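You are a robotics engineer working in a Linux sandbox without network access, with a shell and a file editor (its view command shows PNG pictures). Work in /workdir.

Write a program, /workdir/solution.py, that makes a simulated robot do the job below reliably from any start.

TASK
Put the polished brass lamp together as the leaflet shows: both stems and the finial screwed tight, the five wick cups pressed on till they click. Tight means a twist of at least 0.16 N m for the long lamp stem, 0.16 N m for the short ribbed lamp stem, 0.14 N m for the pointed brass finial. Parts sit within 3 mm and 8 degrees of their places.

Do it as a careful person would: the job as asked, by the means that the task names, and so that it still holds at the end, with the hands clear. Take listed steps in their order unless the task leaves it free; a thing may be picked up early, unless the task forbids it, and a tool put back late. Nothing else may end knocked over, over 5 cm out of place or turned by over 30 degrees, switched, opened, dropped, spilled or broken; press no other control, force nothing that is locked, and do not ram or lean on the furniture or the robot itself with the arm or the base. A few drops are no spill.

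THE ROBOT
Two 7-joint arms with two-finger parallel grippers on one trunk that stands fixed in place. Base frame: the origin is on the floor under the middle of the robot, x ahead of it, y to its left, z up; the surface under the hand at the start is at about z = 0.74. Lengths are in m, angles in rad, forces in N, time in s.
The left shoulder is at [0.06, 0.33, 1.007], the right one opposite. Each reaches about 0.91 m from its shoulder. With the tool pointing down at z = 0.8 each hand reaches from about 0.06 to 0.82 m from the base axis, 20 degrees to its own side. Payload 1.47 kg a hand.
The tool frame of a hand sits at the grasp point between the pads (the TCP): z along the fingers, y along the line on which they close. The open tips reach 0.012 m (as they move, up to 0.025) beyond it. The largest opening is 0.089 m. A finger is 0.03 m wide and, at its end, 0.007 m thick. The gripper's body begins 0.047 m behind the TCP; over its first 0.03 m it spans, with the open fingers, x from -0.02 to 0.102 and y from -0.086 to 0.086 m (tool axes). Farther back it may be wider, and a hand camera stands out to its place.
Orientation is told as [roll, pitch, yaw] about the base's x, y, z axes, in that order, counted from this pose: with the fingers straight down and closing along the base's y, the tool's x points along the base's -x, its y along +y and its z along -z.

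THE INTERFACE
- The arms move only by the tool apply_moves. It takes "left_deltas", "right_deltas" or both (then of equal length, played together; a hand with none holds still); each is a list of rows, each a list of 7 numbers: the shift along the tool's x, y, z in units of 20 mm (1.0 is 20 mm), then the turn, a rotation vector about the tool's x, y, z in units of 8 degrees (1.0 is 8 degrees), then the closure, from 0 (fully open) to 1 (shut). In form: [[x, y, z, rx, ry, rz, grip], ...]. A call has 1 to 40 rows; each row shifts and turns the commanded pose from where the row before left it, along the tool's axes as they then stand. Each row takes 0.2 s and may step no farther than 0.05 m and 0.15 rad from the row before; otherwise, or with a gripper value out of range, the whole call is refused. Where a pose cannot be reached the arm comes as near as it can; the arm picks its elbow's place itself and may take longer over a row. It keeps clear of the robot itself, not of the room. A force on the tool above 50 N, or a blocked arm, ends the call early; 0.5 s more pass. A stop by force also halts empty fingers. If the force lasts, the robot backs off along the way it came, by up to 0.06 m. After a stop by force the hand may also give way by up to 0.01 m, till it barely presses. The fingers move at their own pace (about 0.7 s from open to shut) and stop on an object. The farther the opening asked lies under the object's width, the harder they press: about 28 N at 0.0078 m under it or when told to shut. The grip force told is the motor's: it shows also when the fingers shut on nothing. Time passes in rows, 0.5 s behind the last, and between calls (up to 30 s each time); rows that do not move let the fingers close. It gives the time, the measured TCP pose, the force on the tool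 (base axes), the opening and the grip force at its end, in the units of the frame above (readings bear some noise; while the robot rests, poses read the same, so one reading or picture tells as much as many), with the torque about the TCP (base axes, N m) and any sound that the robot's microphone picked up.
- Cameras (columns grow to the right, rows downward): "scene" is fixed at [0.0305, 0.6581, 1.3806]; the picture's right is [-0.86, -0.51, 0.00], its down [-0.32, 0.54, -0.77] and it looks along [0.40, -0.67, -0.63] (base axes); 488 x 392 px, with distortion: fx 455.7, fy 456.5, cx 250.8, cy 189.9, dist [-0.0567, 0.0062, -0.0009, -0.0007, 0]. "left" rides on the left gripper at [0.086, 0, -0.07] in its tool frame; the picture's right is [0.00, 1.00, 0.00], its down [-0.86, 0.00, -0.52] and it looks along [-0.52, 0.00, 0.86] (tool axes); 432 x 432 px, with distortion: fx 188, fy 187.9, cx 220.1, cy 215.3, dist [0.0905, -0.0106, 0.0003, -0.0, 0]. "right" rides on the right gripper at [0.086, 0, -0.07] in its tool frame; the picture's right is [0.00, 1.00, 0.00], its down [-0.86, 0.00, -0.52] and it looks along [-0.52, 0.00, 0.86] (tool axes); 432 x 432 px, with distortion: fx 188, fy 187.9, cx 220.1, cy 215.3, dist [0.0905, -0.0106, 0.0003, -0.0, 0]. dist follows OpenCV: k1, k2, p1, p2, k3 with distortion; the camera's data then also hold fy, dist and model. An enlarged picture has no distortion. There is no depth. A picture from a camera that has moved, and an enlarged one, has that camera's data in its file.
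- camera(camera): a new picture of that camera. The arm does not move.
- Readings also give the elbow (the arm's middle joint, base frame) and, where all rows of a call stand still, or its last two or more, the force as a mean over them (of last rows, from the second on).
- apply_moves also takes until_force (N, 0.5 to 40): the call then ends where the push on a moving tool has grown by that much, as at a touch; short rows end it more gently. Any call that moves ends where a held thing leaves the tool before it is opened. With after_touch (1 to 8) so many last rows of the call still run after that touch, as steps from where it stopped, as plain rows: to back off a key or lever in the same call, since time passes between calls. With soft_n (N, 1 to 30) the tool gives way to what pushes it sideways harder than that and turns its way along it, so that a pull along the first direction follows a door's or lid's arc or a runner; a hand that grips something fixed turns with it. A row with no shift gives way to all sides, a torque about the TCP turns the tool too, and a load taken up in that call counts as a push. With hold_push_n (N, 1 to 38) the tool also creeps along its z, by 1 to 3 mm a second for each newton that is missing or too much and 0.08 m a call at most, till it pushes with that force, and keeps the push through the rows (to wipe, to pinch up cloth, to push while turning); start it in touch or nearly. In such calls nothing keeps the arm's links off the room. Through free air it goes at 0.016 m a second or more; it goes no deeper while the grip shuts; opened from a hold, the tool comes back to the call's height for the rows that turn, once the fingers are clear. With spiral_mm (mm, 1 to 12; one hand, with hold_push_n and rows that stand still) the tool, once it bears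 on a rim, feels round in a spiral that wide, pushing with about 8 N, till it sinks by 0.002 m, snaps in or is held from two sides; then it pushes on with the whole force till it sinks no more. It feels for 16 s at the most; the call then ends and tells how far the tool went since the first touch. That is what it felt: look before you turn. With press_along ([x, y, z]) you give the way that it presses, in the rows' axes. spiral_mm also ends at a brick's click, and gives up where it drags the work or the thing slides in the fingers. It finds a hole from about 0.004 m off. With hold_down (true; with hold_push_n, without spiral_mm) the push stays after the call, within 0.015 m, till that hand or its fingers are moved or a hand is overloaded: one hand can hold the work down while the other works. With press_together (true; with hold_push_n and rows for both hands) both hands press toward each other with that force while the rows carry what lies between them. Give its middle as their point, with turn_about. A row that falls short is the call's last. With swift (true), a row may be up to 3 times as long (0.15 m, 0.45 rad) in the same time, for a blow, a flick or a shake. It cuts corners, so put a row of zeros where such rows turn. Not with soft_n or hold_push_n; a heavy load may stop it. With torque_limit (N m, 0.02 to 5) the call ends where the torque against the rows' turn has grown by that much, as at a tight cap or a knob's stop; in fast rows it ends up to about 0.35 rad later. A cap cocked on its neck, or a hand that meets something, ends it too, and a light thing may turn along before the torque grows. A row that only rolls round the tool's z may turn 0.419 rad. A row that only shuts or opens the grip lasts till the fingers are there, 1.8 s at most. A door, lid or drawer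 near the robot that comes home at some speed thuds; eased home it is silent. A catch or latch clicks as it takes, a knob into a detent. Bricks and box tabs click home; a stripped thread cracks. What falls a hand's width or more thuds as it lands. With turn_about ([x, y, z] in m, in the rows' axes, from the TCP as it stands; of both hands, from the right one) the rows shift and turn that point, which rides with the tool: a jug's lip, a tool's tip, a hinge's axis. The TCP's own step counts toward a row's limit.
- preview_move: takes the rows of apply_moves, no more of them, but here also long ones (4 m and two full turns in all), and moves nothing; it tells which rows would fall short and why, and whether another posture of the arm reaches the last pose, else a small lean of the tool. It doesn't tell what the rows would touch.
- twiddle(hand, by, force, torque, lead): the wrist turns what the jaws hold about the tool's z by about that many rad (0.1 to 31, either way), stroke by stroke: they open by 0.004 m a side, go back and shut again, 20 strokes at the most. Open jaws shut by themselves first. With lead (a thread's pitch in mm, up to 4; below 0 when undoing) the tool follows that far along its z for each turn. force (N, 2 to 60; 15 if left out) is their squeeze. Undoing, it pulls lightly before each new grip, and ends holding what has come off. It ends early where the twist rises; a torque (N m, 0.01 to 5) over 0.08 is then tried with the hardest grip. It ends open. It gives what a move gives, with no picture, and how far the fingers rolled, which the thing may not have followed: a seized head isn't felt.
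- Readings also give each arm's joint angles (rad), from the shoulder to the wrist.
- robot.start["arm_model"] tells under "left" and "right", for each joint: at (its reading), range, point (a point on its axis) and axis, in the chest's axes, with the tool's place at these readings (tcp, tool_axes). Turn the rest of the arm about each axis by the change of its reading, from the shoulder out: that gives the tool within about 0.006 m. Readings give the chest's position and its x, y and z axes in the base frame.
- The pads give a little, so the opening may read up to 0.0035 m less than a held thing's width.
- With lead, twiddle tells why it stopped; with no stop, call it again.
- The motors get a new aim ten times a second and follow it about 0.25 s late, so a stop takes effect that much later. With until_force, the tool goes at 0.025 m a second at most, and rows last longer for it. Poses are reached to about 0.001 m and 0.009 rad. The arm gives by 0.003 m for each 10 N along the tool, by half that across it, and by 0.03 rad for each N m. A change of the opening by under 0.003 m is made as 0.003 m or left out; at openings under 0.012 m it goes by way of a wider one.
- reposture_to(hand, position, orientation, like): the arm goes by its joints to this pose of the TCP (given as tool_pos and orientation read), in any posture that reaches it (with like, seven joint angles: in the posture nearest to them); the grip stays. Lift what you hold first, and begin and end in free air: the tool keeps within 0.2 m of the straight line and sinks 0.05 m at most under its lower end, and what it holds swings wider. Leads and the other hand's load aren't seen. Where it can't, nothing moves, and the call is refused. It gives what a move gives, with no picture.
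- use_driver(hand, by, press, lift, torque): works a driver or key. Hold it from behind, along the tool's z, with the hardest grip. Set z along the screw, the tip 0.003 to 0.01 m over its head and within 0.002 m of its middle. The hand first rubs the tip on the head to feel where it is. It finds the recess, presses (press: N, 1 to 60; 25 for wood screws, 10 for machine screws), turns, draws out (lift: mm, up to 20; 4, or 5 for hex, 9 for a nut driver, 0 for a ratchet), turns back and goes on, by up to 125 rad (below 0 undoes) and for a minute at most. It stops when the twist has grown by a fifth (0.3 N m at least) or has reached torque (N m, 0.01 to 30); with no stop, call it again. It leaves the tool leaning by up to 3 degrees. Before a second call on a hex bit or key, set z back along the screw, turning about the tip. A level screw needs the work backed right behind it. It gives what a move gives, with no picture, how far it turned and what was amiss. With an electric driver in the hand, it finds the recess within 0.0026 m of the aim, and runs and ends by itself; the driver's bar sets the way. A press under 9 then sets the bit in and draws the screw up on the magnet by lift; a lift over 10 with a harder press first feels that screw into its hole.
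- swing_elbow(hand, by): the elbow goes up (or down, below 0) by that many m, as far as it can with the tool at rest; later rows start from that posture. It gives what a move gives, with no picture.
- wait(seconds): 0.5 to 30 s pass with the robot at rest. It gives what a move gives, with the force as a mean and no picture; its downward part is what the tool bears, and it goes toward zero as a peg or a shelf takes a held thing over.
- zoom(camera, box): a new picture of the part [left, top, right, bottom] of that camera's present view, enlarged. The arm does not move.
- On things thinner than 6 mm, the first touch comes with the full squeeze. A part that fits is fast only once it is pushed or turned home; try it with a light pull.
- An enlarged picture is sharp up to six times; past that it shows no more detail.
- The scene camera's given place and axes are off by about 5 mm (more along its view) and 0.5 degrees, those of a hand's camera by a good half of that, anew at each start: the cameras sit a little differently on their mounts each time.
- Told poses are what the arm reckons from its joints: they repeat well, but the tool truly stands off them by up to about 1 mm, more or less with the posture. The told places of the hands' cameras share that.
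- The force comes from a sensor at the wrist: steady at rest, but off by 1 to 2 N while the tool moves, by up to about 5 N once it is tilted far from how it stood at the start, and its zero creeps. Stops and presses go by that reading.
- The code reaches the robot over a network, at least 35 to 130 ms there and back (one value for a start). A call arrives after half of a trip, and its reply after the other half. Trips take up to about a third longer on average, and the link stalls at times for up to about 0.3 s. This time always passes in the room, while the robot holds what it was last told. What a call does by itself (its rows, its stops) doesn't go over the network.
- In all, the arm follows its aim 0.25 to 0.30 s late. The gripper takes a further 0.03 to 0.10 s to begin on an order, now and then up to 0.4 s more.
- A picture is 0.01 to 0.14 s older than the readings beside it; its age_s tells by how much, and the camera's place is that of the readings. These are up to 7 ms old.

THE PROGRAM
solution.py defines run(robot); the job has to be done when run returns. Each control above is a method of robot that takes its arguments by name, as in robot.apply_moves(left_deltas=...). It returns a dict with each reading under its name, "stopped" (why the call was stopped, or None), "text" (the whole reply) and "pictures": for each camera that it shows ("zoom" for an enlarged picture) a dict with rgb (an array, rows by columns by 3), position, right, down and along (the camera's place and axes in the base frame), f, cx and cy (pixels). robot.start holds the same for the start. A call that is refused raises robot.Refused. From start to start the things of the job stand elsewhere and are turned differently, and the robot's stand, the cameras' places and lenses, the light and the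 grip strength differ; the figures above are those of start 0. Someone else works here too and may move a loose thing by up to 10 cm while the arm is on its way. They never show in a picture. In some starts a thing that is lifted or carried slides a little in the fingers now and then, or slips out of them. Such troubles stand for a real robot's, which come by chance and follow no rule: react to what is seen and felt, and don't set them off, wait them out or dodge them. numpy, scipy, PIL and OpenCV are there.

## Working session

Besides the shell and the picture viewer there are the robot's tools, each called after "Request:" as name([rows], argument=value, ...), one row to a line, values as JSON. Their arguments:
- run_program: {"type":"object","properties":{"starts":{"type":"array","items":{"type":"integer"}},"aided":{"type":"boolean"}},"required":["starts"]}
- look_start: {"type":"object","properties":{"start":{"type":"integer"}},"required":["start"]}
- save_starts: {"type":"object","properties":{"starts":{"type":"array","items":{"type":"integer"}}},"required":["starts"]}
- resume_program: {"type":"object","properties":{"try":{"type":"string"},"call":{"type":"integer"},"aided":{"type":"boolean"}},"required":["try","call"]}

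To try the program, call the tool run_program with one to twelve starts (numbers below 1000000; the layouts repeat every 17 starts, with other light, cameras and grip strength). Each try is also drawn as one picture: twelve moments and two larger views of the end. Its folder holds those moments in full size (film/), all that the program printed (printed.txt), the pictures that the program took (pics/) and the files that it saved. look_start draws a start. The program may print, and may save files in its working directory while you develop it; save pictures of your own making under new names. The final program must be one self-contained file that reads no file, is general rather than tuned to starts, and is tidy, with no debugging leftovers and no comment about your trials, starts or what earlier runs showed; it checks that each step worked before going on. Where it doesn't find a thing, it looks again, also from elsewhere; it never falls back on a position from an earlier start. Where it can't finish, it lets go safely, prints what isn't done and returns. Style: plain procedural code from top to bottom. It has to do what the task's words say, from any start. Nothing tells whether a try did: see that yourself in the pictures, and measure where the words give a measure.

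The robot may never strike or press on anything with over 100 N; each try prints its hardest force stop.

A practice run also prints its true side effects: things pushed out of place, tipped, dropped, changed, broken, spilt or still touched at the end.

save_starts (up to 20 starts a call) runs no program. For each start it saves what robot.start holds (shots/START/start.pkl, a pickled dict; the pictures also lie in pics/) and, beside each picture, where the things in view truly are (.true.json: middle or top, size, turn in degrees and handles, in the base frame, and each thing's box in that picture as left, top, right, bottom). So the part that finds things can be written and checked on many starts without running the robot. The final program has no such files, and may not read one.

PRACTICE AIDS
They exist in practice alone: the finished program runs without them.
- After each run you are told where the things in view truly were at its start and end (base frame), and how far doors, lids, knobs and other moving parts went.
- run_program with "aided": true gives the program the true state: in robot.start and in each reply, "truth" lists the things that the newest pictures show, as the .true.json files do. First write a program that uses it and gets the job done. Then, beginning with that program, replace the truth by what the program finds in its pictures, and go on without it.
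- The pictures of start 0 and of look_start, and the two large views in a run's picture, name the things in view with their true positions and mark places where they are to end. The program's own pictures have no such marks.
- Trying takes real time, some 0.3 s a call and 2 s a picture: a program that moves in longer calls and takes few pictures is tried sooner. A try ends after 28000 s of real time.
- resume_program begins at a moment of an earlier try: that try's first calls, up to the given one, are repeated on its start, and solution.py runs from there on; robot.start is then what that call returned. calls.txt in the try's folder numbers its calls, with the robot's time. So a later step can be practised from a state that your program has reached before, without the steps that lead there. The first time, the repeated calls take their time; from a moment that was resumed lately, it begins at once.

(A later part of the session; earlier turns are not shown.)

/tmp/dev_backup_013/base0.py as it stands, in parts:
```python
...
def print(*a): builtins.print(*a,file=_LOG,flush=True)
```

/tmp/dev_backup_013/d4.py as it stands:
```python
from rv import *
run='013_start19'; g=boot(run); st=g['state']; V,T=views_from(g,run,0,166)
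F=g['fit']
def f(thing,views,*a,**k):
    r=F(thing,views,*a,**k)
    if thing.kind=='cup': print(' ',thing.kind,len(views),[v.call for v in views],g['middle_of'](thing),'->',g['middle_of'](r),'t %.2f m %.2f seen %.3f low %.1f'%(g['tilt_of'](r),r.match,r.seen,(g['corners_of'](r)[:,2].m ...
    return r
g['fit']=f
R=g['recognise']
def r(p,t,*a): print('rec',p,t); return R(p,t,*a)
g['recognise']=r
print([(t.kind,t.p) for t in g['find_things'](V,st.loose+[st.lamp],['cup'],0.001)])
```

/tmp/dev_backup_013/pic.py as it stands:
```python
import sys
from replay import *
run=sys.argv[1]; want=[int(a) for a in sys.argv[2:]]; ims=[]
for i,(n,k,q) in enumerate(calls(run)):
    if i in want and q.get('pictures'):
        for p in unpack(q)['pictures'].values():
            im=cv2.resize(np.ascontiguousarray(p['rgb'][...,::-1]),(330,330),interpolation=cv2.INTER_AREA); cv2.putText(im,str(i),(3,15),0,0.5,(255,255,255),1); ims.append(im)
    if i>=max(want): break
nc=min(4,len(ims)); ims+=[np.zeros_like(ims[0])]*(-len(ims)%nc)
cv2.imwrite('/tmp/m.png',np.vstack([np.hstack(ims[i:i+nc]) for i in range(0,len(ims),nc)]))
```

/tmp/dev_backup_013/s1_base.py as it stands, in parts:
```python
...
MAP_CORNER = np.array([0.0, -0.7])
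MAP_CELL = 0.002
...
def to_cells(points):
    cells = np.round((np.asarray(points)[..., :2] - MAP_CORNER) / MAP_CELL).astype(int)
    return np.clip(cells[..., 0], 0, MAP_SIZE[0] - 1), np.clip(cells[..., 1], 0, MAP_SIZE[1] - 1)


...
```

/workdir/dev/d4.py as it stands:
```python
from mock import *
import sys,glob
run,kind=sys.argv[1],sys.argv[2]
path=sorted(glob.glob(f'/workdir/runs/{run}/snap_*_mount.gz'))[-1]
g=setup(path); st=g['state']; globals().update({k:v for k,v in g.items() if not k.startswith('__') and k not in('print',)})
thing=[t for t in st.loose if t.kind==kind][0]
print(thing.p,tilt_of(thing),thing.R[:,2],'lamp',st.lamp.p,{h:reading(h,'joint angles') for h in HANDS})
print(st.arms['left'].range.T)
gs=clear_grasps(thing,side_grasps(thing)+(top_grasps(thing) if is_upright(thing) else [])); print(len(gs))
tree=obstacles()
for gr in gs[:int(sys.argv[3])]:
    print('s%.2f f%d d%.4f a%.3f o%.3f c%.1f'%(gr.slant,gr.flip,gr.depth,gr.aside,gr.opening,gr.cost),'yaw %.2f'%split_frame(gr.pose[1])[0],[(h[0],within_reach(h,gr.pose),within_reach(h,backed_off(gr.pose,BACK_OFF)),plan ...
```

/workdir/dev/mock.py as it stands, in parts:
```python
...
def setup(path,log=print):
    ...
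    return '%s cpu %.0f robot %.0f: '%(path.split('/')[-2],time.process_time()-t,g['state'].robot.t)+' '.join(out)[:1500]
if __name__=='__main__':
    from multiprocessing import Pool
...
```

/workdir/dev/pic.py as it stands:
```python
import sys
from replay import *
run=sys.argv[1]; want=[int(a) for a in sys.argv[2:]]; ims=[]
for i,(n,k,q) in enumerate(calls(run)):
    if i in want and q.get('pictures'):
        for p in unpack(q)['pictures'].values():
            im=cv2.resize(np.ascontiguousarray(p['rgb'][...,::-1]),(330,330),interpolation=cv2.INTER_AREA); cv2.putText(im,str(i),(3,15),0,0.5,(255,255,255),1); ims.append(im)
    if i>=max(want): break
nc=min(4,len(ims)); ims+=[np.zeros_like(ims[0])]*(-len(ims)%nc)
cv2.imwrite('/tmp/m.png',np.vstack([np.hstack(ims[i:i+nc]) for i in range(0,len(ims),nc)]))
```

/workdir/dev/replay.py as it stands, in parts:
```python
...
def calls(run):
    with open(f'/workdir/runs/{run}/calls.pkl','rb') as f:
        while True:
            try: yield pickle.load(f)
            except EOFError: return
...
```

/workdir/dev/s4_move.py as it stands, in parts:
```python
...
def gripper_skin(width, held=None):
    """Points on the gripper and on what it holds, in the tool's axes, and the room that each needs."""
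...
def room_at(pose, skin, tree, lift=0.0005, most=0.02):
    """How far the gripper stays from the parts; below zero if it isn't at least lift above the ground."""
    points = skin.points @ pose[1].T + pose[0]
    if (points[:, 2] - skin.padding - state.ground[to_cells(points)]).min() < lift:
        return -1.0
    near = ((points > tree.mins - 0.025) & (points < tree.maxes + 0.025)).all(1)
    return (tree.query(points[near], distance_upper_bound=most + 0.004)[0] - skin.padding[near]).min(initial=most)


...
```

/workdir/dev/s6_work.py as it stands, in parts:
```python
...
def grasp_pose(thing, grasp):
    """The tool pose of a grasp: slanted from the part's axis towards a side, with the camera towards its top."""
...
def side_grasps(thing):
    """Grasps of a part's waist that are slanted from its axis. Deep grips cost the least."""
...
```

```bash
cd /workdir/dev; python3 d4.py 014_start21 long 12 | grep -v '^ *\[' | sed 's/np\.//g; s/array//g'| cut -c1-200; python3 d4.py 014_start22 short 12| grep -v '^ *\[\[' | sed 's/np\.//g; s/array//g'| cut -c1-200; python3 d4.py 014_start27 short 12| sed 's/np\.//g; s/array//g'| cut -c1-200
cat > mapv.py <<'E'
from mock import *
import sys,glob,cv2
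def drawmap(g):
    st=g['state']; im=np.zeros((500,700,3),np.uint8); im[st.table]=(120,160,200); im[st.floor>st.table_height+0.005]=(60,50,140)
    im[st.bank>0]=np.uint8(80+st.bank[st.bank>0,None]*600)
    for t in st.loose+[st.lamp]:
        i,j=g['to_cells'](t.shape.skin@t.R.T+t.p); im[i,j]=(0,220,255) if g['is_upright'](t) else (255,200,0)
    return np.ascontiguousarray(im[::-1,::-1][:420,50:650])
if __name__=='__main__':
    ims=[]
    for run in sys.argv[1:]:
        tag='lay_out'
        if ':' in run: run,tag=run.split(':')
        im=drawmap(setup(sorted(glob.glob(f'/workdir/runs/{run}/snap_*{tag}.gz'))[0 if tag=='lay_out' else -1])); cv2.putText(im,run,(5,410),0,0.6,(255,255,255),1); ims.append(im)
    n=3 if len(ims)>4 else 2; ims+=[np.zeros_like(ims[0])]*(-len(ims)%n)
    out=np.vstack([np.hstack(ims[i:i+n]) for i in range(0,len(ims),n)]); cv2.imwrite('/tmp/m.png',cv2.resize(out,None,fx=0.75,fy=0.75,interpolation=cv2.INTER_AREA) if n==3 else out)
E
python3 mapv.py 014_start21 014_start22 014_start23 014_start24 014_start25 014_start26 014_start27 014_start28 014_start29
```

```text
24
s0.99 f-1 d0.0070 a0.000 o0.043 c2.7 yaw 0.89 [('l', False_, False_, None), ('r', False_, False_, None)]
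s0.99 f1 d0.0085 a0.003 o0.043 c2.9 yaw -2.25 [('l', False_, False_, None), ('r', False_, False_, None)]
s0.99 f-1 d0.0085 a-0.004 o0.043 c2.9 yaw 0.89 [('l', False_, False_, None), ('r', False_, False_, None)]
s0.99 f-1 d0.0100 a-0.004 o0.043 c2.9 yaw 0.89 [('l', False_, False_, None), ('r', False_, False_, None)]
s0.99 f1 d0.0100 a0.006 o0.043 c2.9 yaw -2.25 [('l', False_, False_, None), ('r', False_, False_, None)]
s0.99 f1 d0.0085 a0.006 o0.043 c2.9 yaw -2.25 [('l', False_, False_, None), ('r', False_, False_, None)]
s1.07 f1 d0.0085 a0.003 o0.043 c3.0 yaw -2.25 [('l', False_, False_, None), ('r', False_, False_, None)]
s1.15 f1 d0.0085 a0.000 o0.043 c3.1 yaw -2.25 [('l', False_, False_, None), ('r', False_, False_, None)]
s1.15 f1 d0.0100 a0.003 o0.043 c3.2 yaw -2.25 [('l', False_, False_, None), ('r', False_, False_, None)]
s1.07 f1 d0.0085 a0.006 o0.043 c3.2 yaw -2.25 [('l', False_, False_, None), ('r', False_, False_, None)]
s1.24 f1 d0.0100 a0.000 o0.043 c3.2 yaw -2.25 [('l', False_, False_, None), ('r', False_, False_, None)]
s1.07 f1 d0.0100 a0.006 o0.043 c3.2 yaw -2.25 [('l', False_, False_, None), ('r', False_, False_, None)]
[ 0.62 -0.11  0.76] 1.6245045603329216 [ 0.38  0.92 -0.05] lamp [0.48 0.01 0.75] {'left': ([-0.17, -0.58, -0.28,  2.25, -0.16,  1.45, -0.4 ]), 'right': ([ 0.16,  0.41,  0.23,  1.48, -0.09,  1.26,  2.5
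 [ 3.05  2.06  3.05  3.16  3.05  3.11  3.05]]
0
[ 0.64 -0.07  0.75] 1.5276503357988722 [-1.    0.04  0.04] lamp [0.48 0.06 0.75] {'left': ([-0.58, -0.55,  0.01,  2.25,  0.01,  1.44, -0.57]), 'right': ([-0.02,  0.66,  0.72,  1.23, -0.42,  1.4 , -1.9
[[-3.05 -2.02 -3.05 -0.05 -3.05 -1.66 -3.05]
 [ 3.05  2.06  3.05  3.16  3.05  3.11  3.05]]
0
```

View /tmp/m.png

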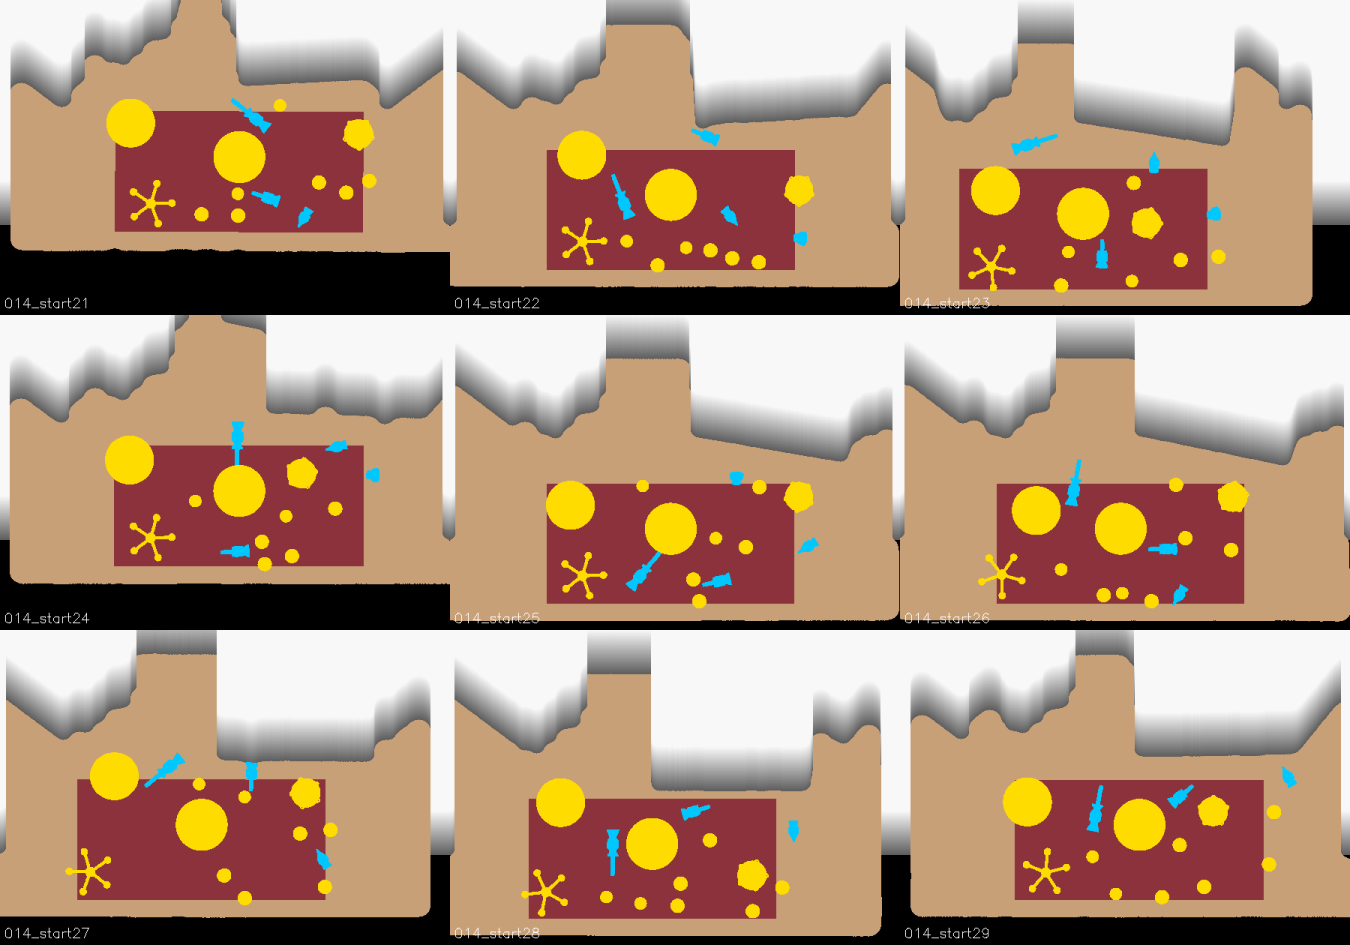

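```bash
cd /workdir/dev; cat > d5.py <<'E'
from mock import *
import sys,glob
run,kind=sys.argv[1],sys.argv[2]
path=sorted(glob.glob(f'/workdir/runs/{run}/snap_*_mount.gz'))[-1]
g=setup(path); st=g['state']; globals().update({k:v for k,v in g.items() if not k.startswith('__') and k not in('print',)})
np.set_printoptions(precision=3)
thing=[t for t in st.loose if t.kind==kind][0]
print(thing.p,thing.R[:,2]); i,j=to_cells(thing.p+0.028*thing.R[:,2]); print('x',MAP_CORNER[0]+MAP_CELL*(i-12),np.round((st.ground[i-12:i+30,j]-st.table_height)*1e3).astype(int))
best={}
for gr in side_grasps(thing):
    pose=grasp_pose(thing,gr); sk=gripper_skin(gr.width+0.008); pts=sk.points@pose[1].T+pose[0]; m=pts[:,2]-sk.padding-st.ground[to_cells(pts)]; k=m.argmin()
    key=(round(gr.slant,2),gr.flip)
    if key not in best or m[k]>best[key][0]: best[key]=(m[k],gr.depth,gr.aside,sk.points[k],pts[k])
for k,v in best.items(): print(k,'%.4f'%v[0],*v[1:])
E
python3 d5.py 014_start27 short; python3 d5.py 014_start22 short; grep -n 'PICK.*short\|close' ../runs/014_start27/dev.txt | head -0; python3 - <<'E'
from replay import *
for r in ('014_start27','014_start22'):
    n,k,q=next(calls(r))
    for t in q['truth']:
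        if 'leaflet' in t['name']: print({k:v for k,v in t.items() if k!='box'})
E
python3 pic.py 014_start27 $(grep -n zoom ../runs/014_start27/calls.txt | tail -12 | cut -d: -f2 | awk '{print $1}')
```

```text
[ 0.644 -0.073  0.755] [-0.998  0.041  0.043]
x 0.592 [ 12  12  12  12  12  12   0   0   0   0   0   0   0   0   0   0   0   0   0   0   0  24  29  33  38  42  46  51  55  60  64  68  73  77  82  86  90  95  99 104 108 112]
(0.93, 1) 0.0042 0.007 0.003 [0.015 0.018 0.024] [ 0.611 -0.054  0.744]
(1.01, 1) 0.0048 0.007 0.003 [0.015 0.018 0.024] [ 0.61  -0.054  0.744]
(1.09, 1) 0.0054 0.007 0.003 [0.015 0.018 0.024] [ 0.609 -0.054  0.745]
(1.18, 1) 0.0048 0.0085 0.003 [0.015 0.018 0.024] [ 0.609 -0.054  0.744]
(1.27, 1) 0.0056 0.0085 0.003 [0.015 0.018 0.024] [ 0.607 -0.054  0.745]
(1.4, 1) 0.0056 0.007 0.003 [ 0.015 -0.027  0.015] [ 0.603 -0.098  0.757]
(1.53, 1) -0.0018 0.007 0.0 [0.015 0.018 0.024] [ 0.602 -0.053  0.749]
(1.83, 1) -0.0704 0.007 -0.004 [-0.058  0.    -0.085] [ 0.698 -0.075  0.838]
(2.13, 1) -0.1602 0.01 -0.004 [-0.058  0.    -0.125] [ 0.74  -0.077  0.841]
(1.53, -1) -0.1121 0.007 0.006 [ 0.104 -0.007 -0.058] [ 0.715 -0.069  0.832]
(1.83, -1) -0.1840 0.007 0.006 [ 0.104 -0.007 -0.058] [ 0.733 -0.07   0.799]
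(1.23, -1) -0.0293 0.007 0.006 [ 0.104 -0.007 -0.058] [ 0.688 -0.068  0.857]
(0.93, -1) 0.0048 0.007 -0.004 [-0.015  0.018  0.024] [ 0.61  -0.09   0.744]
[ 0.624 -0.115  0.755] [ 0.378  0.924 -0.054]
x 0.61 [  0   0   0   0   0   0   0   0   0   0   0   0   0   0   0   0   0   0   0   0   0  24  29  33  38  42  46  51  55  60  64  68  73  77  82  86  90  95  99 104 108 112]
(1.02, 1) -0.1081 0.007 0.006 [ 0.013  0.07  -0.044] [ 0.715 -0.077  0.801]
(1.1, 1) -0.1005 0.012 0.006 [ 0.013  0.07  -0.044] [ 0.712 -0.083  0.8  ]
(1.18, 1) -0.0934 0.007 0.006 [ 0.013  0.07  -0.044] [ 0.712 -0.085  0.807]
(1.27, 1) -0.0863 0.007 0.006 [ 0.013  0.07  -0.044] [ 0.71  -0.089  0.809]
(1.36, 1) -0.0752 0.007 0.006 [ 0.013  0.07  -0.044] [ 0.708 -0.094  0.812]
(1.49, 1) -0.0551 0.007 0.006 [ 0.013  0.07  -0.044] [ 0.705 -0.101  0.814]
(1.62, 1) -0.0449 0.007 0.006 [ 0.013  0.07  -0.044] [ 0.702 -0.109  0.816]
(1.92, 1) -0.0360 0.007 0.006 [0.015 0.025 0.024] [ 0.662 -0.088  0.75 ]
(2.22, 1) -0.0327 0.007 0.006 [0.015 0.025 0.024] [ 0.662 -0.088  0.753]
(1.62, -1) -0.0449 0.007 -0.004 [-0.013 -0.07  -0.044] [ 0.703 -0.107  0.816]
(1.92, -1) -0.0364 0.007 -0.004 [-0.012 -0.025  0.024] [ 0.661 -0.09   0.75 ]
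(1.32, -1) -0.0815 0.012 -0.004 [-0.013 -0.07  -0.044] [ 0.709 -0.092  0.805]
(1.02, -1) -0.1117 0.01 -0.004 [-0.013 -0.07  -0.044] [ 0.715 -0.077  0.797]
{'name': 'brass lamp leaflet', 'centre': [0.743, -0.19, 0.873], 'size': [0.42, 0.193, 0.265], 'yaw': -90.0, 'tilt': 0, 'foot_top_z': [0.74, 1.005]}
{'name': 'brass lamp leaflet', 'centre': [0.77, -0.259, 0.873], 'size': [0.42, 0.193, 0.265], 'yaw': -87.0, 'tilt': 0, 'foot_top_z': [0.74, 1.005]}
```

View /tmp/m.png

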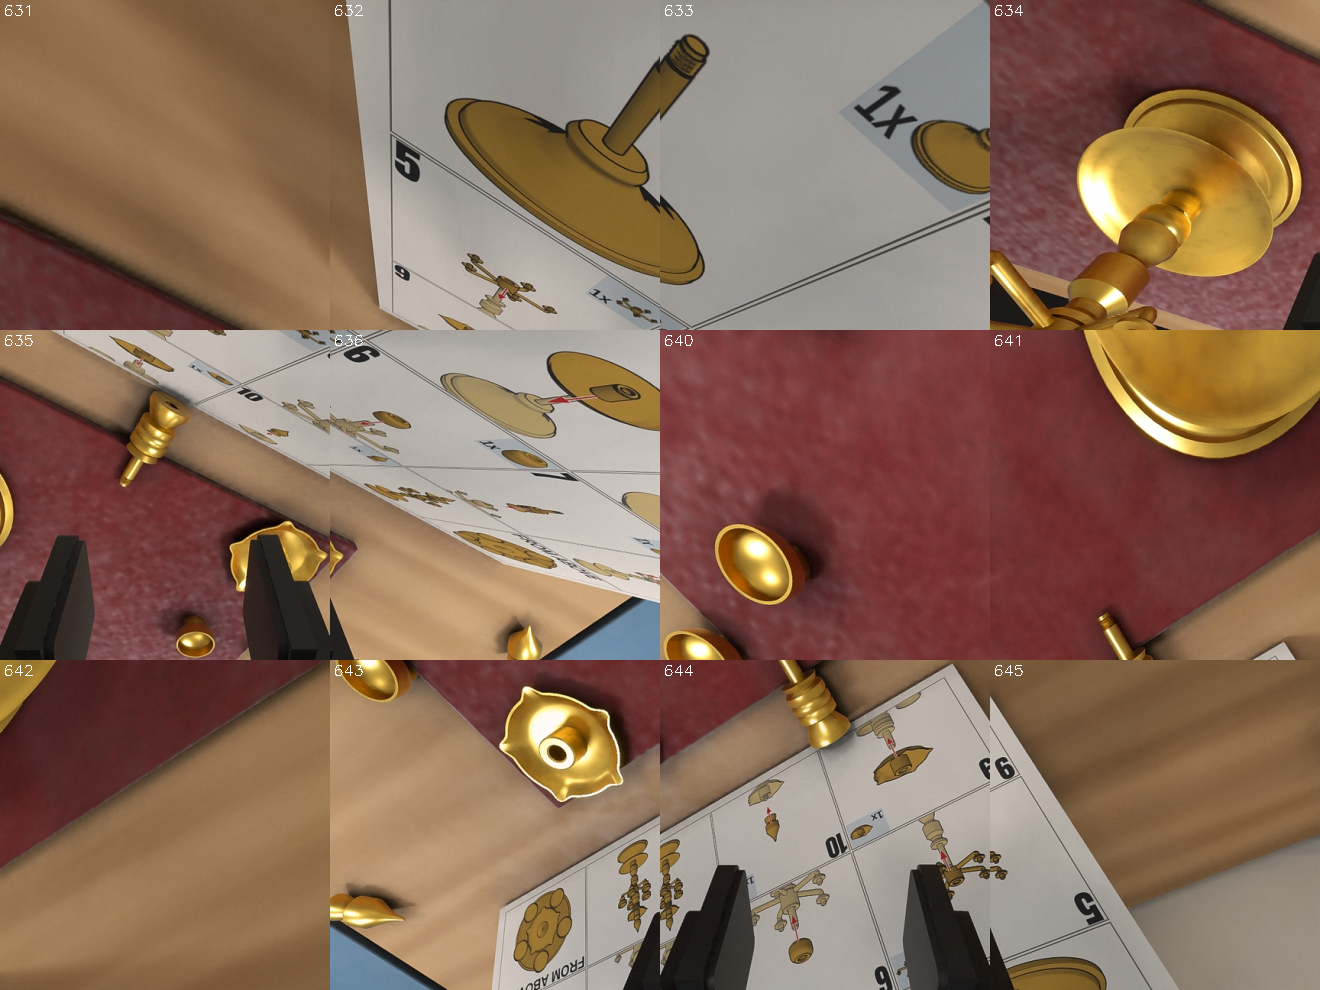

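```bash
cd /workdir/dev; wc -l s*.py; cat s1_base.py s4_move.py
```

```text
  182 s1_base.py
  207 s2_see.py
  184 s3_find.py
  370 s4_move.py
  179 s5_look.py
  318 s6_work.py
  391 s7_lamp.py
   28 slide.py
 1859 total
"""Assemble the brass oil lamp.

The hand cameras find the parts by fitting their outlines. Parts that lie are stood up first;
then each one is taken from above and put on the lamp in the order of the leaflet.
Lengths are in metres, but the outlines of the parts are given in millimetres.
"""
from types import SimpleNamespace as Record

import cv2
import numpy as np
from scipy import ndimage
from scipy.optimize import least_squares
from scipy.spatial import cKDTree

HANDS = ("left", "right")
SIDE = {"left": 1, "right": -1}
UP = np.array([0.0, 0.0, 1.0])
FINGERS_DOWN = np.diag([-1.0, 1.0, -1.0])
FIFTH = 2 * np.pi / 5

# Outlines as (height, radius).
OUTLINES = {
    "foot": [(0, 67.8), (4, 68.3), (4, 62), (9, 60), (20, 42), (31, 22), (36, 16), (40, 19.5), (46, 16), (46, 4.8),
             (92, 4.8), (94, 3.9)],
    "dish": [(0, 48), (4, 56), (10, 64.2), (10, 12), (20, 12)],
    "bead": [(0, 10.2), (2.3, 13.3), (5, 15), (10, 15.9), (15, 15.1), (17.7, 13.3), (20, 10.2)],
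    "long": [(0, 15.6), (3.2, 15.6), (19.7, 8.5), (23.5, 9.2), (28.1, 14.4), (48.3, 14.6), (55.4, 8.5), (62.4, 9.2),
             (66.3, 13.6), (70, 13.9), (70, 4.9), (114, 4.9), (122, 3.9)],
    "ring": [(0, 12.8), (24, 12.8)],
    "short": [(0, 15.7), (3.5, 15.4), (14.8, 9.6), (17.5, 13.6), (37.5, 13.6), (40.3, 10.6), (44, 12.8), (44, 4.9),
              (66, 4.9), (74, 3.9)],
    "cup": [(0, 10.9), (1.8, 10.9), (7.2, 8.2), (12.6, 14.8), (19.2, 17.5), (26, 18.1)],
    "bowl": [(0, 24), (6, 32), (13, 38.3), (13, 12), (22, 12)],
    "finial": [(0, 12), (2.2, 12), (13.2, 9), (17.2, 13.3), (30.2, 13.3), (46, 4), (56, 1.1)],
}
PEG_OUTLINE = [(1, 2), (3.3, 3.2), (10.5, 3.2), (14, 9), (16, 9), (16, 4), (22, 4), (23.3, 2.8)]
PEG_RADIUS = 0.056
ARM_RADIUS, ARM_HEIGHT = 3.2, 3.3
LIP = [(37.5, -8, 13), (37.5, 8, 13), (43, -2.5, 13), (43, 2.5, 13), (30, 0, 5)]
COUNTS = {"foot": 1, "dish": 1, "bead": 2, "long": 1, "ring": 1, "short": 1, "cup": 5, "bowl": 1, "finial": 1}
# The tilt at which a part rests when it lies on its side.
LYING_TILT = {"long": 1.6, "short": 1.6, "finial": 1.55, "cup": 1.15, "bead": 1.57}

TABLE_HEIGHT = 0.74
BOARD_THICKNESS = 0.012
MAP_CORNER = np.array([0.0, -0.7])
MAP_CELL = 0.002
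MAP_SIZE = (500, 700)
LINK_RADIUS = 0.055

BACKGROUND, BRASS, UNKNOWN = 0, 1, 2

state = Record()


class Retry(Exception):
    """Something is not as it was thought to be: look again near the place, then try anew."""

    def __init__(self, reason, place=None):
        super().__init__(reason)
        self.place = place


class Stuck(Exception):
    """The job cannot be finished."""


# ---------------------------------------------------------------- geometry

def rot(vector):
    return cv2.Rodrigues(np.asarray(vector, float))[0]


def rotvec(matrix):
    return cv2.Rodrigues(matrix)[0].ravel()


def norm(vector):
    return float(np.linalg.norm(vector))


def heading(angle):
    return np.array([np.cos(angle), np.sin(angle), 0.0])


def wrap(angle, period=2 * np.pi):
    return (angle + period / 2) % period - period / 2


def tilt_of(thing):
    return float(np.arccos(np.clip(thing.R[2, 2], -1, 1)))


def yaw_of(thing):
    return float(np.arctan2(thing.R[1, 0], thing.R[0, 0]))


def circle(height, radius, count):
    angles = np.arange(count) * 2 * np.pi / count
    return np.stack([radius * np.cos(angles), radius * np.sin(angles), np.full(count, height)], 1) / 1000


def revolve(outline):
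    """The convex pieces of a turned body, and points that cover its skin."""
    outline = np.array(outline, float)
    runs = [[outline[0]]]
    for before, here, after in zip(outline, outline[1:], [*outline[2:], None]):
        runs[-1].append(here)
        if after is not None:
            a, b = here - before, after - here
            if a[0] * b[1] - a[1] * b[0] > 0:
                runs.append([here])
    pieces = [np.vstack([circle(z, r, int(10 * np.sqrt(r))) for z, r in run]) for run in runs]
    closed = np.vstack([[outline[0, 0], 0], outline, [outline[-1, 0], 0]])
    skin = [circle(z, r, int(4.5 * r) + 1) for a, b in zip(closed, closed[1:])
            for z, r in np.linspace(a, b, int(norm(b - a) / 1.4) + 2)[1:]]
    return pieces, np.vstack(skin)


def make_shape(pieces, skin):
    points = np.vstack(pieces)
    return Record(pieces=pieces, points=points, ends=np.cumsum([0] + [len(p) for p in pieces]), skin=skin,
                  middle=np.array([0, 0, points[:, 2].max() / 2]))


def part_shape(kind):
    pieces, skin = revolve(OUTLINES[kind])
    extras = []
    if kind == "ring":
        extras = [(revolve(PEG_OUTLINE), np.eye(3), [PEG_RADIUS, 0, 0]),
                  (revolve([(0, ARM_RADIUS), (PEG_RADIUS * 1000, ARM_RADIUS)]), rot([0, np.pi / 2, 0]),
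                   [0, 0, ARM_HEIGHT / 1000])]
    if kind == "bowl":
        lip = np.array(LIP) / 1000
        extras = [(([lip], np.vstack([np.linspace(a, b, 8) for a in lip for b in lip])), np.eye(3), [0, 0, 0])]
    for k in range(5):
        turn = rot(UP * k * FIFTH)
        for (more_pieces, more_skin), R, p in extras:
            pieces += [(piece @ R.T + p) @ turn.T for piece in more_pieces]
            skin = np.vstack([skin, (more_skin @ R.T + p) @ turn.T])
    return make_shape(pieces, skin)


SHAPES = {kind: part_shape(kind) for kind in OUTLINES}


def new_thing(kind, p, R):
    """A part with the middle of its base at p and its axis along the last column of R."""
    return Record(kind=kind, shape=state.shapes[kind], p=np.array(p, float), R=R, level=False)


def copy_of(thing, **changes):
    return Record(**{**vars(thing), **changes})


def middle_of(thing):
    return thing.p + thing.R @ thing.shape.middle


def corners_of(thing):
    return thing.shape.points @ thing.R.T + thing.p


def to_cells(points):
    cells = np.round((np.asarray(points)[..., :2] - MAP_CORNER) / MAP_CELL).astype(int)
    return np.clip(cells[..., 0], 0, MAP_SIZE[0] - 1), np.clip(cells[..., 1], 0, MAP_SIZE[1] - 1)


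def cell_points(height):
    i, j = np.indices(MAP_SIZE)
    return np.stack([MAP_CORNER[0] + i * MAP_CELL, MAP_CORNER[1] + j * MAP_CELL, np.full(MAP_SIZE, height)], -1)


def box_corners(x, y, z):
    return np.array([(a, b, c) for a in x for b in y for c in z], float)


def tip_reach(width):
    """How far the finger tips stand beyond the TCP at this opening."""
    return float(np.interp(width, [0.032, 0.06, 0.089], [0.025, 0.021, 0.012]))


# ---------------------------------------------------------------- planning moves

FULL_OPENING = 0.089
TURNING_LIMIT = 2.75
# Within these joint angles the arm stays free to move on.
COMFORT = np.array([2.6, 3.2, 2.6, 3.2, 2.6, 3.2, 3.2])
PARK_JOINTS = [-0.56, -0.55, 0.0, 2.25, 0.0, 1.45, -0.56]


def tool_frame(yaw, lean=0.0):
    """Fingers down with the camera looking towards yaw; a positive lean raises the camera's side."""
    return rot(UP * yaw) @ FINGERS_DOWN @ rot([0, lean, 0])


def split_frame(R):
    """The yaw of a tool frame, and its lean as a rotation vector in the tool's axes."""
    axis = np.cross(-R[2], UP)
    lean = axis / max(norm(axis), 1e-9) * np.arctan2(norm(axis), -R[2, 2])
    level = R @ rot(-lean) @ FINGERS_DOWN.T
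    return float(np.arctan2(level[1, 0], level[0, 0])), lean


def line(start, goal, swing=0.0, step=0.04, turn=0.13):
    """Poses from start to goal. Of the ways round, the yaw takes the one that is nearest to the swing."""
    (yaw, lean), (last_yaw, last_lean) = split_frame(start[1]), split_frame(goal[1])
    swing += wrap(last_yaw - yaw - swing)
    count = int(max(norm(goal[0] - start[0]) / step, np.hypot(swing, norm(last_lean - lean)) / turn)) + 1
    return [(start[0] + s * (goal[0] - start[0]),
             rot(UP * (yaw + s * swing)) @ FINGERS_DOWN @ rot(lean + s * (last_lean - lean)))
            for s in np.linspace(0, 1, count + 1)]


def backed_off(pose, distance):
    return pose[0] - distance * pose[1][:, 2], pose[1]


def raised(pose, height):
    return pose[0] + height * UP, pose[1]


def read_arm(hand):
    model, start = state.robot.start["arm_model"][hand], state.robot.start
    chest, chest_axes = np.array(start["chest position"]), np.array(start["chest axes"])
    axes = np.array(model["axis"]) @ chest_axes
    return Record(at=np.array(model["at"]), range=np.array(model["range"]), tcp=chest + model["tcp"] @ chest_axes,
                  points=chest + model["point"] @ chest_axes, axes=axes / np.linalg.norm(axes, axis=1)[:, None],
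                  tool=(model["tool_axes"] @ chest_axes).T)


def posture(hand, joints):
    """The pose of the tool, and a point and the axis of each joint."""
    arm = state.arms[hand]
    R, shift, points, axes = np.eye(3), np.zeros(3), np.empty((7, 3)), np.empty((7, 3))
    for k, change in enumerate(joints - arm.at):
        points[k], axes[k] = R @ arm.points[k] + shift, R @ arm.axes[k]
        R = R @ rot(arm.axes[k] * change)
        shift = points[k] - R @ arm.points[k]
    return R @ arm.tcp + shift, R @ arm.tool, points, axes


def track(hand, joints, pose):
    """The joint angles with which the arm follows to a nearby pose, and points on its links; or None."""
    limits = np.clip(state.arms[hand].range, -COMFORT[:, None], COMFORT[:, None])
    before = joints
    for _ in range(6):
        p, R, points, axes = posture(hand, joints)
        error = np.concatenate([pose[0] - p, rotvec(pose[1] @ R.T)])
        if norm(error) < 0.001:
            outside = np.maximum(limits[:, 0] + 0.06 - joints, joints - limits[:, 1] + 0.06)
            if ((outside > 0) & (abs(joints - limits.mean(1)) > abs(before - limits.mean(1)) + 0.02)).any():
                return None
            links = np.vstack([np.linspace(points[3], points[5], 7), (points[5] + points[6]) / 2, points[6]])
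            return (joints, links) if abs(joints - before).max() < 0.7 and norm(points[5] - points[0]) < 0.641 else None
        jacobian = np.vstack([np.cross(axes, p - points).T, axes.T])
        joints = joints + jacobian.T @ np.linalg.solve(jacobian @ jacobian.T + 1e-6 * np.eye(6), error)
    return None


def box_skin(x, y, z, spacing):
    grid = np.meshgrid(*[np.linspace(*ends, int(abs(ends[1] - ends[0]) / spacing) + 2) for ends in (x, y, z)])
    outer = np.ones(grid[0].shape, bool)
    outer[1:-1, 1:-1, 1:-1] = False
    return np.stack(grid, -1)[outer]


def gripper_skin(width, held=None):
    """Points on the gripper and on what it holds, in the tool's axes, and the room that each needs."""
    tip, half = tip_reach(width), width / 2
    finger = np.vstack([box_skin((-0.015, 0.015), (half, half + 0.007), (tip - 0.009, tip), 0.0035),
                        box_skin((-0.015, 0.015), (half, half + 0.013), (tip - 0.048, tip - 0.009), 0.006)])
    knuckle = np.linspace([0, half + 0.016, tip - 0.046], [0, 0.059 + 0.3 * width, -0.044], 6)
    knuckle = np.vstack([knuckle + [x, 0, 0] for x in (-0.013, 0, 0.013)])
    body = box_skin((-0.019, 0.019), (-0.05, 0.05), (-0.15, -0.048), 0.011)
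    body[:, 0] *= np.interp(body[:, 2], [-0.15, -0.048], [2, 1])
    body = np.vstack([body, knuckle, knuckle * [1, -1, 1],
                      box_skin((0.073, 0.104), (-0.014, 0.014), (-0.096, -0.058), 0.009),
                      np.linspace([0.075, 0, -0.085], [0.035, 0, -0.115], 6),
                      box_skin((-0.058, -0.034), (-0.02, 0.02), (-0.125, -0.085), 0.012)])
    near = np.vstack([finger, finger * [1, -1, 1]])
    if held:
        near = np.vstack([near, held.shape.skin[::len(held.shape.skin) // 400 + 1] @ held.R.T + held.p])
    return Record(points=np.vstack([near, body]), padding=np.repeat([0, 0.004], [len(near), len(body)]))


def obstacles(without=None, more=()):
    things = [thing for thing in [*state.loose, state.lamp, *more] if thing and thing is not without]
    return cKDTree(np.vstack([np.zeros((1, 3))] + [thing.shape.skin @ thing.R.T + thing.p for thing in things]))


def room_at(pose, skin, tree, lift=0.0005, most=0.02):
    """How far the gripper stays from the parts; below zero if it isn't at least lift above the ground."""
    points = skin.points @ pose[1].T + pose[0]
    if (points[:, 2] - skin.padding - state.ground[to_cells(points)]).min() < lift:
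        return -1.0
    near = ((points > tree.mins - 0.025) & (points < tree.maxes + 0.025)).all(1)
    return (tree.query(points[near], distance_upper_bound=most + 0.004)[0] - skin.padding[near]).min(initial=most)


def follows(hand, joints, poses, tree, skin=None, room=0.0):
    """The joint angles after these poses; None if the arm can't follow or comes too near something."""
    for pose in poses:
        result = track(hand, joints, pose)
        if result is None:
            return None
        joints, links = result
        if (links[:, 2] - LINK_RADIUS < state.wide_ground[to_cells(links)]).any():
            return None
        if np.isfinite(tree.query(links, distance_upper_bound=LINK_RADIUS + 0.008)[0]).any():
            return None
        if skin and room_at(pose, skin, tree, room, room) < room:
            return None
    return joints


def ways(start, goal, low):
    """Lists of places to pass between two poses, the simplest first. A load is kept low where it can be."""
    (a, _), (b, _) = start, goal
    centre = state.lamp.p if state.lamp else b
    for height in (0.0, 0.04, 0.09):
        if low and b[2] > a[2] + height + 0.05 and norm((a - centre)[:2]) > 0.17:
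            away = (a - centre) * [1, 1, 0]
            stage = centre * [1, 1, 0] + 0.16 * away / norm(away)
            yield [a + height * UP, stage + (a[2] + height) * UP, stage + b[2] * UP]
    top = max(a[2], b[2])
    for height in (top, top + 0.04, top - 0.06, top + 0.09, top - 0.12, top + 0.15, top - 0.17, top + 0.22):
        if min(a[2], b[2]) < height < 1.14 or height == top:
            yield [np.append(a[:2], height), np.append(b[:2], height)]
    detours = [np.append(centre[:2], top) + 0.19 * heading(angle) for angle in np.arange(8) * np.pi / 4]
    for via in sorted(detours, key=lambda via: norm(via - a) + norm(via - b))[:4]:
        yield [np.append(a[:2], top), via, np.append(b[:2], top)]


def route(hand, joints, start, goal, skin, tree, low=False):
    """Legs (pose, swing) that take the hand clear of everything to the goal, and the joint angles there."""
    room = min(0.018, room_at(start, skin, tree, -1) - 0.002, room_at(goal, skin, tree, 0.005) - 0.002)
    if room_at(goal, skin, tree, 0.005) < 0.005 or not within_reach(hand, goal):
        return None
    shoulder = state.arms[hand].points[0]
    bearing = [np.arctan2(*(pose[0] - 0.25 * pose[1][:, 2] - shoulder)[1::-1]) for pose in (start, goal)]
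    yaws = [split_frame(pose[1])[0] for pose in (start, goal)]
    winding = SIDE[hand] * (joints[6] + joints[4] * np.cos(joints[5])) - wrap(bearing[1] - bearing[0])
    # The hand either changes its lean on the way across, or crosses with its fingers straight down.
    turns = [(start[1], goal[1])]
    if max(start[1][2, 2], goal[1][2, 2]) > -0.9:
        turns.append((tool_frame(yaws[0]), tool_frame(yaws[1])))
    swings = wrap(yaws[1] - yaws[0]) + 2 * np.pi * np.array([-1, 0, 1])
    for swing in sorted(swings[abs(winding + swings) < 4.2], key=lambda swing: abs(winding + swing)):
        for places in ways(start, goal, low):
            for before, after in turns:
                turn_at = 1 if len(places) < 3 or norm(places[1] - places[0]) > 0.05 else 2
                legs = [((place, before if k < turn_at else after), swing * (k == turn_at))
                        for k, place in enumerate(places)] + [(goal, 0.0)]
                now, here = joints, start
                for pose, part in legs:
                    now = follows(hand, now, line(here, pose, part, 0.025, 0.2)[1:], tree, skin, max(room, 0.002))
                    here = pose
                    if now is None:
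                        break
                else:
                    return legs, now
    return None


def within_reach(hand, pose):
    """A quick test that the wrist is neither too far from the shoulder nor too near it."""
    wrist = pose[0] - 0.247 * pose[1][:, 2] - state.arms[hand].points[0]
    along = wrist @ pose[1][:, 2]
    return 0.19 < np.hypot(along, norm(wrist - along * pose[1][:, 2]) - 0.076) < 0.639


# ---------------------------------------------------------------- moving

def call(name, **arguments):
    reply = getattr(state.robot, name)(**arguments)
    state.reading.update(reply)
    state.sounds += str(reply.get("heard", ""))
    return reply


def reading(hand, name):
    return np.array(state.reading[f"{hand}_{name}"])


def pose_of(hand):
    roll, pitch, yaw = reading(hand, "orientation")
    return reading(hand, "tool_pos"), rot([0, 0, yaw]) @ rot([0, pitch, 0]) @ rot([roll, 0, 0]) @ FINGERS_DOWN


def winding_of(hand):
    """The angle of the last joint, counted so that it falls while the hand turns clockwise."""
    return SIDE[hand] * float(reading(hand, "joint angles")[6])


def opening_of(hand):
    return float(reading(hand, "grip_width"))


def rows_along(hand, poses):
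    return [[*map(float, R.T @ (q - p) / 0.02), *map(float, rotvec(R.T @ S) / np.radians(8)), state.closure[hand]]
            for (p, R), (q, S) in zip(poses, poses[1:])]


def drive(hand, rows, **options):
    """Plays the rows. Tells whether the call was stopped; raises Retry if the load is lost on the way."""
    for first in range(0, len(rows), 40):
        reply = call("apply_moves", **{hand + "_deltas": rows[first:first + 40]}, **options)
        if state.held[hand] and opening_of(hand) < 0.6 * state.held[hand].width:
            kind, state.held[hand] = state.held[hand].kind, None
            raise Retry(f"the {kind} slipped out of the fingers", pose_of(hand)[0])
        if reply["stopped"]:
            return True
    return False


def glide(hand, goal, swing=0.0, step=0.04, **options):
    return drive(hand, rows_along(hand, line(pose_of(hand), goal, swing, step)), **options)


def pause(hand, rows=2, **options):
    return drive(hand, [[0, 0, 0, 0, 0, 0, state.closure[hand]]] * rows, **options)


def settle(hand, goal, within=0.0005):
    """Corrects the pose until it reads as asked; by less than the error, as the joints stick and then jump."""
    for _ in range(3):
        p, R = pose_of(hand)
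        askew = norm(rotvec(R.T @ goal[1])) > 0.012
        if norm(p - goal[0]) < within and not askew:
            return
        glide(hand, (p + 0.7 * (goal[0] - p), goal[1] if askew else R))


def force_on(hand):
    return reading(hand, "wrist_force")


def bear(hand, idle, force, travel, until=lambda: False):
    """Creeps until the hand pushes straight down with this force, or pulls up if it is below zero.

    idle is the reading of the force without touch. Tells whether the force was met within the travel.
    """
    start = pose_of(hand)[0][2]
    for _ in range(14):
        p, R = pose_of(hand)
        excess = force_on(hand) - idle - force * UP
        if excess[2] * np.sign(force) > -0.5 or until():
            return True
        if abs(p[2] - start) > travel:
            return False
        step = np.clip(excess[2] * 0.0003 - 0.0003 * np.sign(force), -0.002, 0.002)
        aside = np.clip(excess[:2] * 0.00012, -0.0006, 0.0006)
        drive(hand, rows_along(hand, [(p, R)] + [(p + np.append(aside, step), R)] * 2))
    return False


def set_opening(hand, width):
    state.closure[hand] = float(np.clip(1 - width / FULL_OPENING, 0, 1))
    pause(hand, 1)


def previewed(hand, poses):
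    """Asks the robot whether it could follow; it also knows where its own body is."""
    rows = rows_along(hand, poses)
    try:
        reply = state.robot.preview_move(**{hand + "_deltas": rows})
    except state.robot.Refused:
        return True
    note('preview', [(k, str(v)[:200]) for k, v in reply.items() if 'short' in k]) if any('fall short' in k for k in reply) else 0
    return not any("fall short" in key for key in reply)


def preview_poses(hand, legs, then=()):
    poses = [pose_of(hand)]
    for pose, swing in [*legs, *((pose, 0.0) for pose in then)]:
        poses += line(poses[-1], pose, swing, 0.15, 0.6)[1:]
    return poses


def go(hand, legs):
    state.parked[hand] = False
    for pose, swing in legs:
        p, R = pose_of(hand)
        if abs(swing) > 1 or norm(p - pose[0]) > 0.003 or norm(rotvec(R.T @ pose[1])) > 0.02:
            if glide(hand, pose, swing, 0.03 if state.held[hand] else 0.04):
                raise Retry("the arm met something on its way", pose_of(hand)[0])
    if norm(pose_of(hand)[0] - legs[-1][0][0]) > 0.015:
        raise Retry("the arm fell short")


def route_from_here(hand, goal, tree=None):
    skin = gripper_skin(opening_of(hand), state.held[hand])
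    return route(hand, reading(hand, "joint angles"), pose_of(hand), goal, skin, tree or obstacles(),
                 low=state.held[hand] is not None)


def travel(hand, goals, then=()):
    """Goes to the first of the goals that can be reached, and from it the further poses; tells which, or None."""
    tree = obstacles()
    for k, goal in enumerate(goals):
        found = route_from_here(hand, goal, tree)
        if found and previewed(hand, preview_poses(hand, found[0], then)):
            go(hand, found[0])
            return k
    return None


def park_pose(hand, yaw=np.pi):
    return np.array([0.33, SIDE[hand] * 0.5, 1.07]), tool_frame(yaw)


def way_out(hand, joints, start, skin, tree):
    yaw = split_frame(start[1])[0]
    return any(route(hand, joints, start, park_pose(hand, yaw), skin, tree) for yaw in (np.pi, yaw))


def park(hand):
    """Takes the hand up and out to its own side, and there puts the arm into its freest posture."""
    if state.parked[hand]:
        return
    p, R = pose_of(hand)
    yaw = split_frame(R)[0]
    goals = [park_pose(hand, yaw) for yaw in (np.pi, yaw, yaw + 1, yaw - 1)]
    goals += [(np.append(p[:2] + [0, SIDE[hand] * aside], 1.13), R) for aside in (0.2, 0.1, 0)]
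    reached = travel(hand, goals)
    if reached is None:
        raise Retry(f"the {hand} hand found no way out")
    if reached > 0 or drifted(hand, 0.3):
        try:
            call("reposture_to", hand=hand, position=park_pose(hand)[0].tolist(), orientation=[0, 0, np.pi],
                 like=PARK_JOINTS)
        except state.robot.Refused:
            if reached > 3:
                raise Retry(f"the {hand} hand found no way out")
        note('reposture', hand, reached, reading(hand, 'joint angles'))
    state.parked[hand] = True


def drifted(hand, limit):
    """Whether the upper arm has turned about itself, as it does little by little on long ways."""
    return abs(reading(hand, "joint angles")[2]) > limit


def take_turn(hand):
    park(HANDS[hand == "left"])


def freshen():
    for hand in HANDS:
        if drifted(hand, 0.8) and not state.held[hand]:
            park(hand)
```

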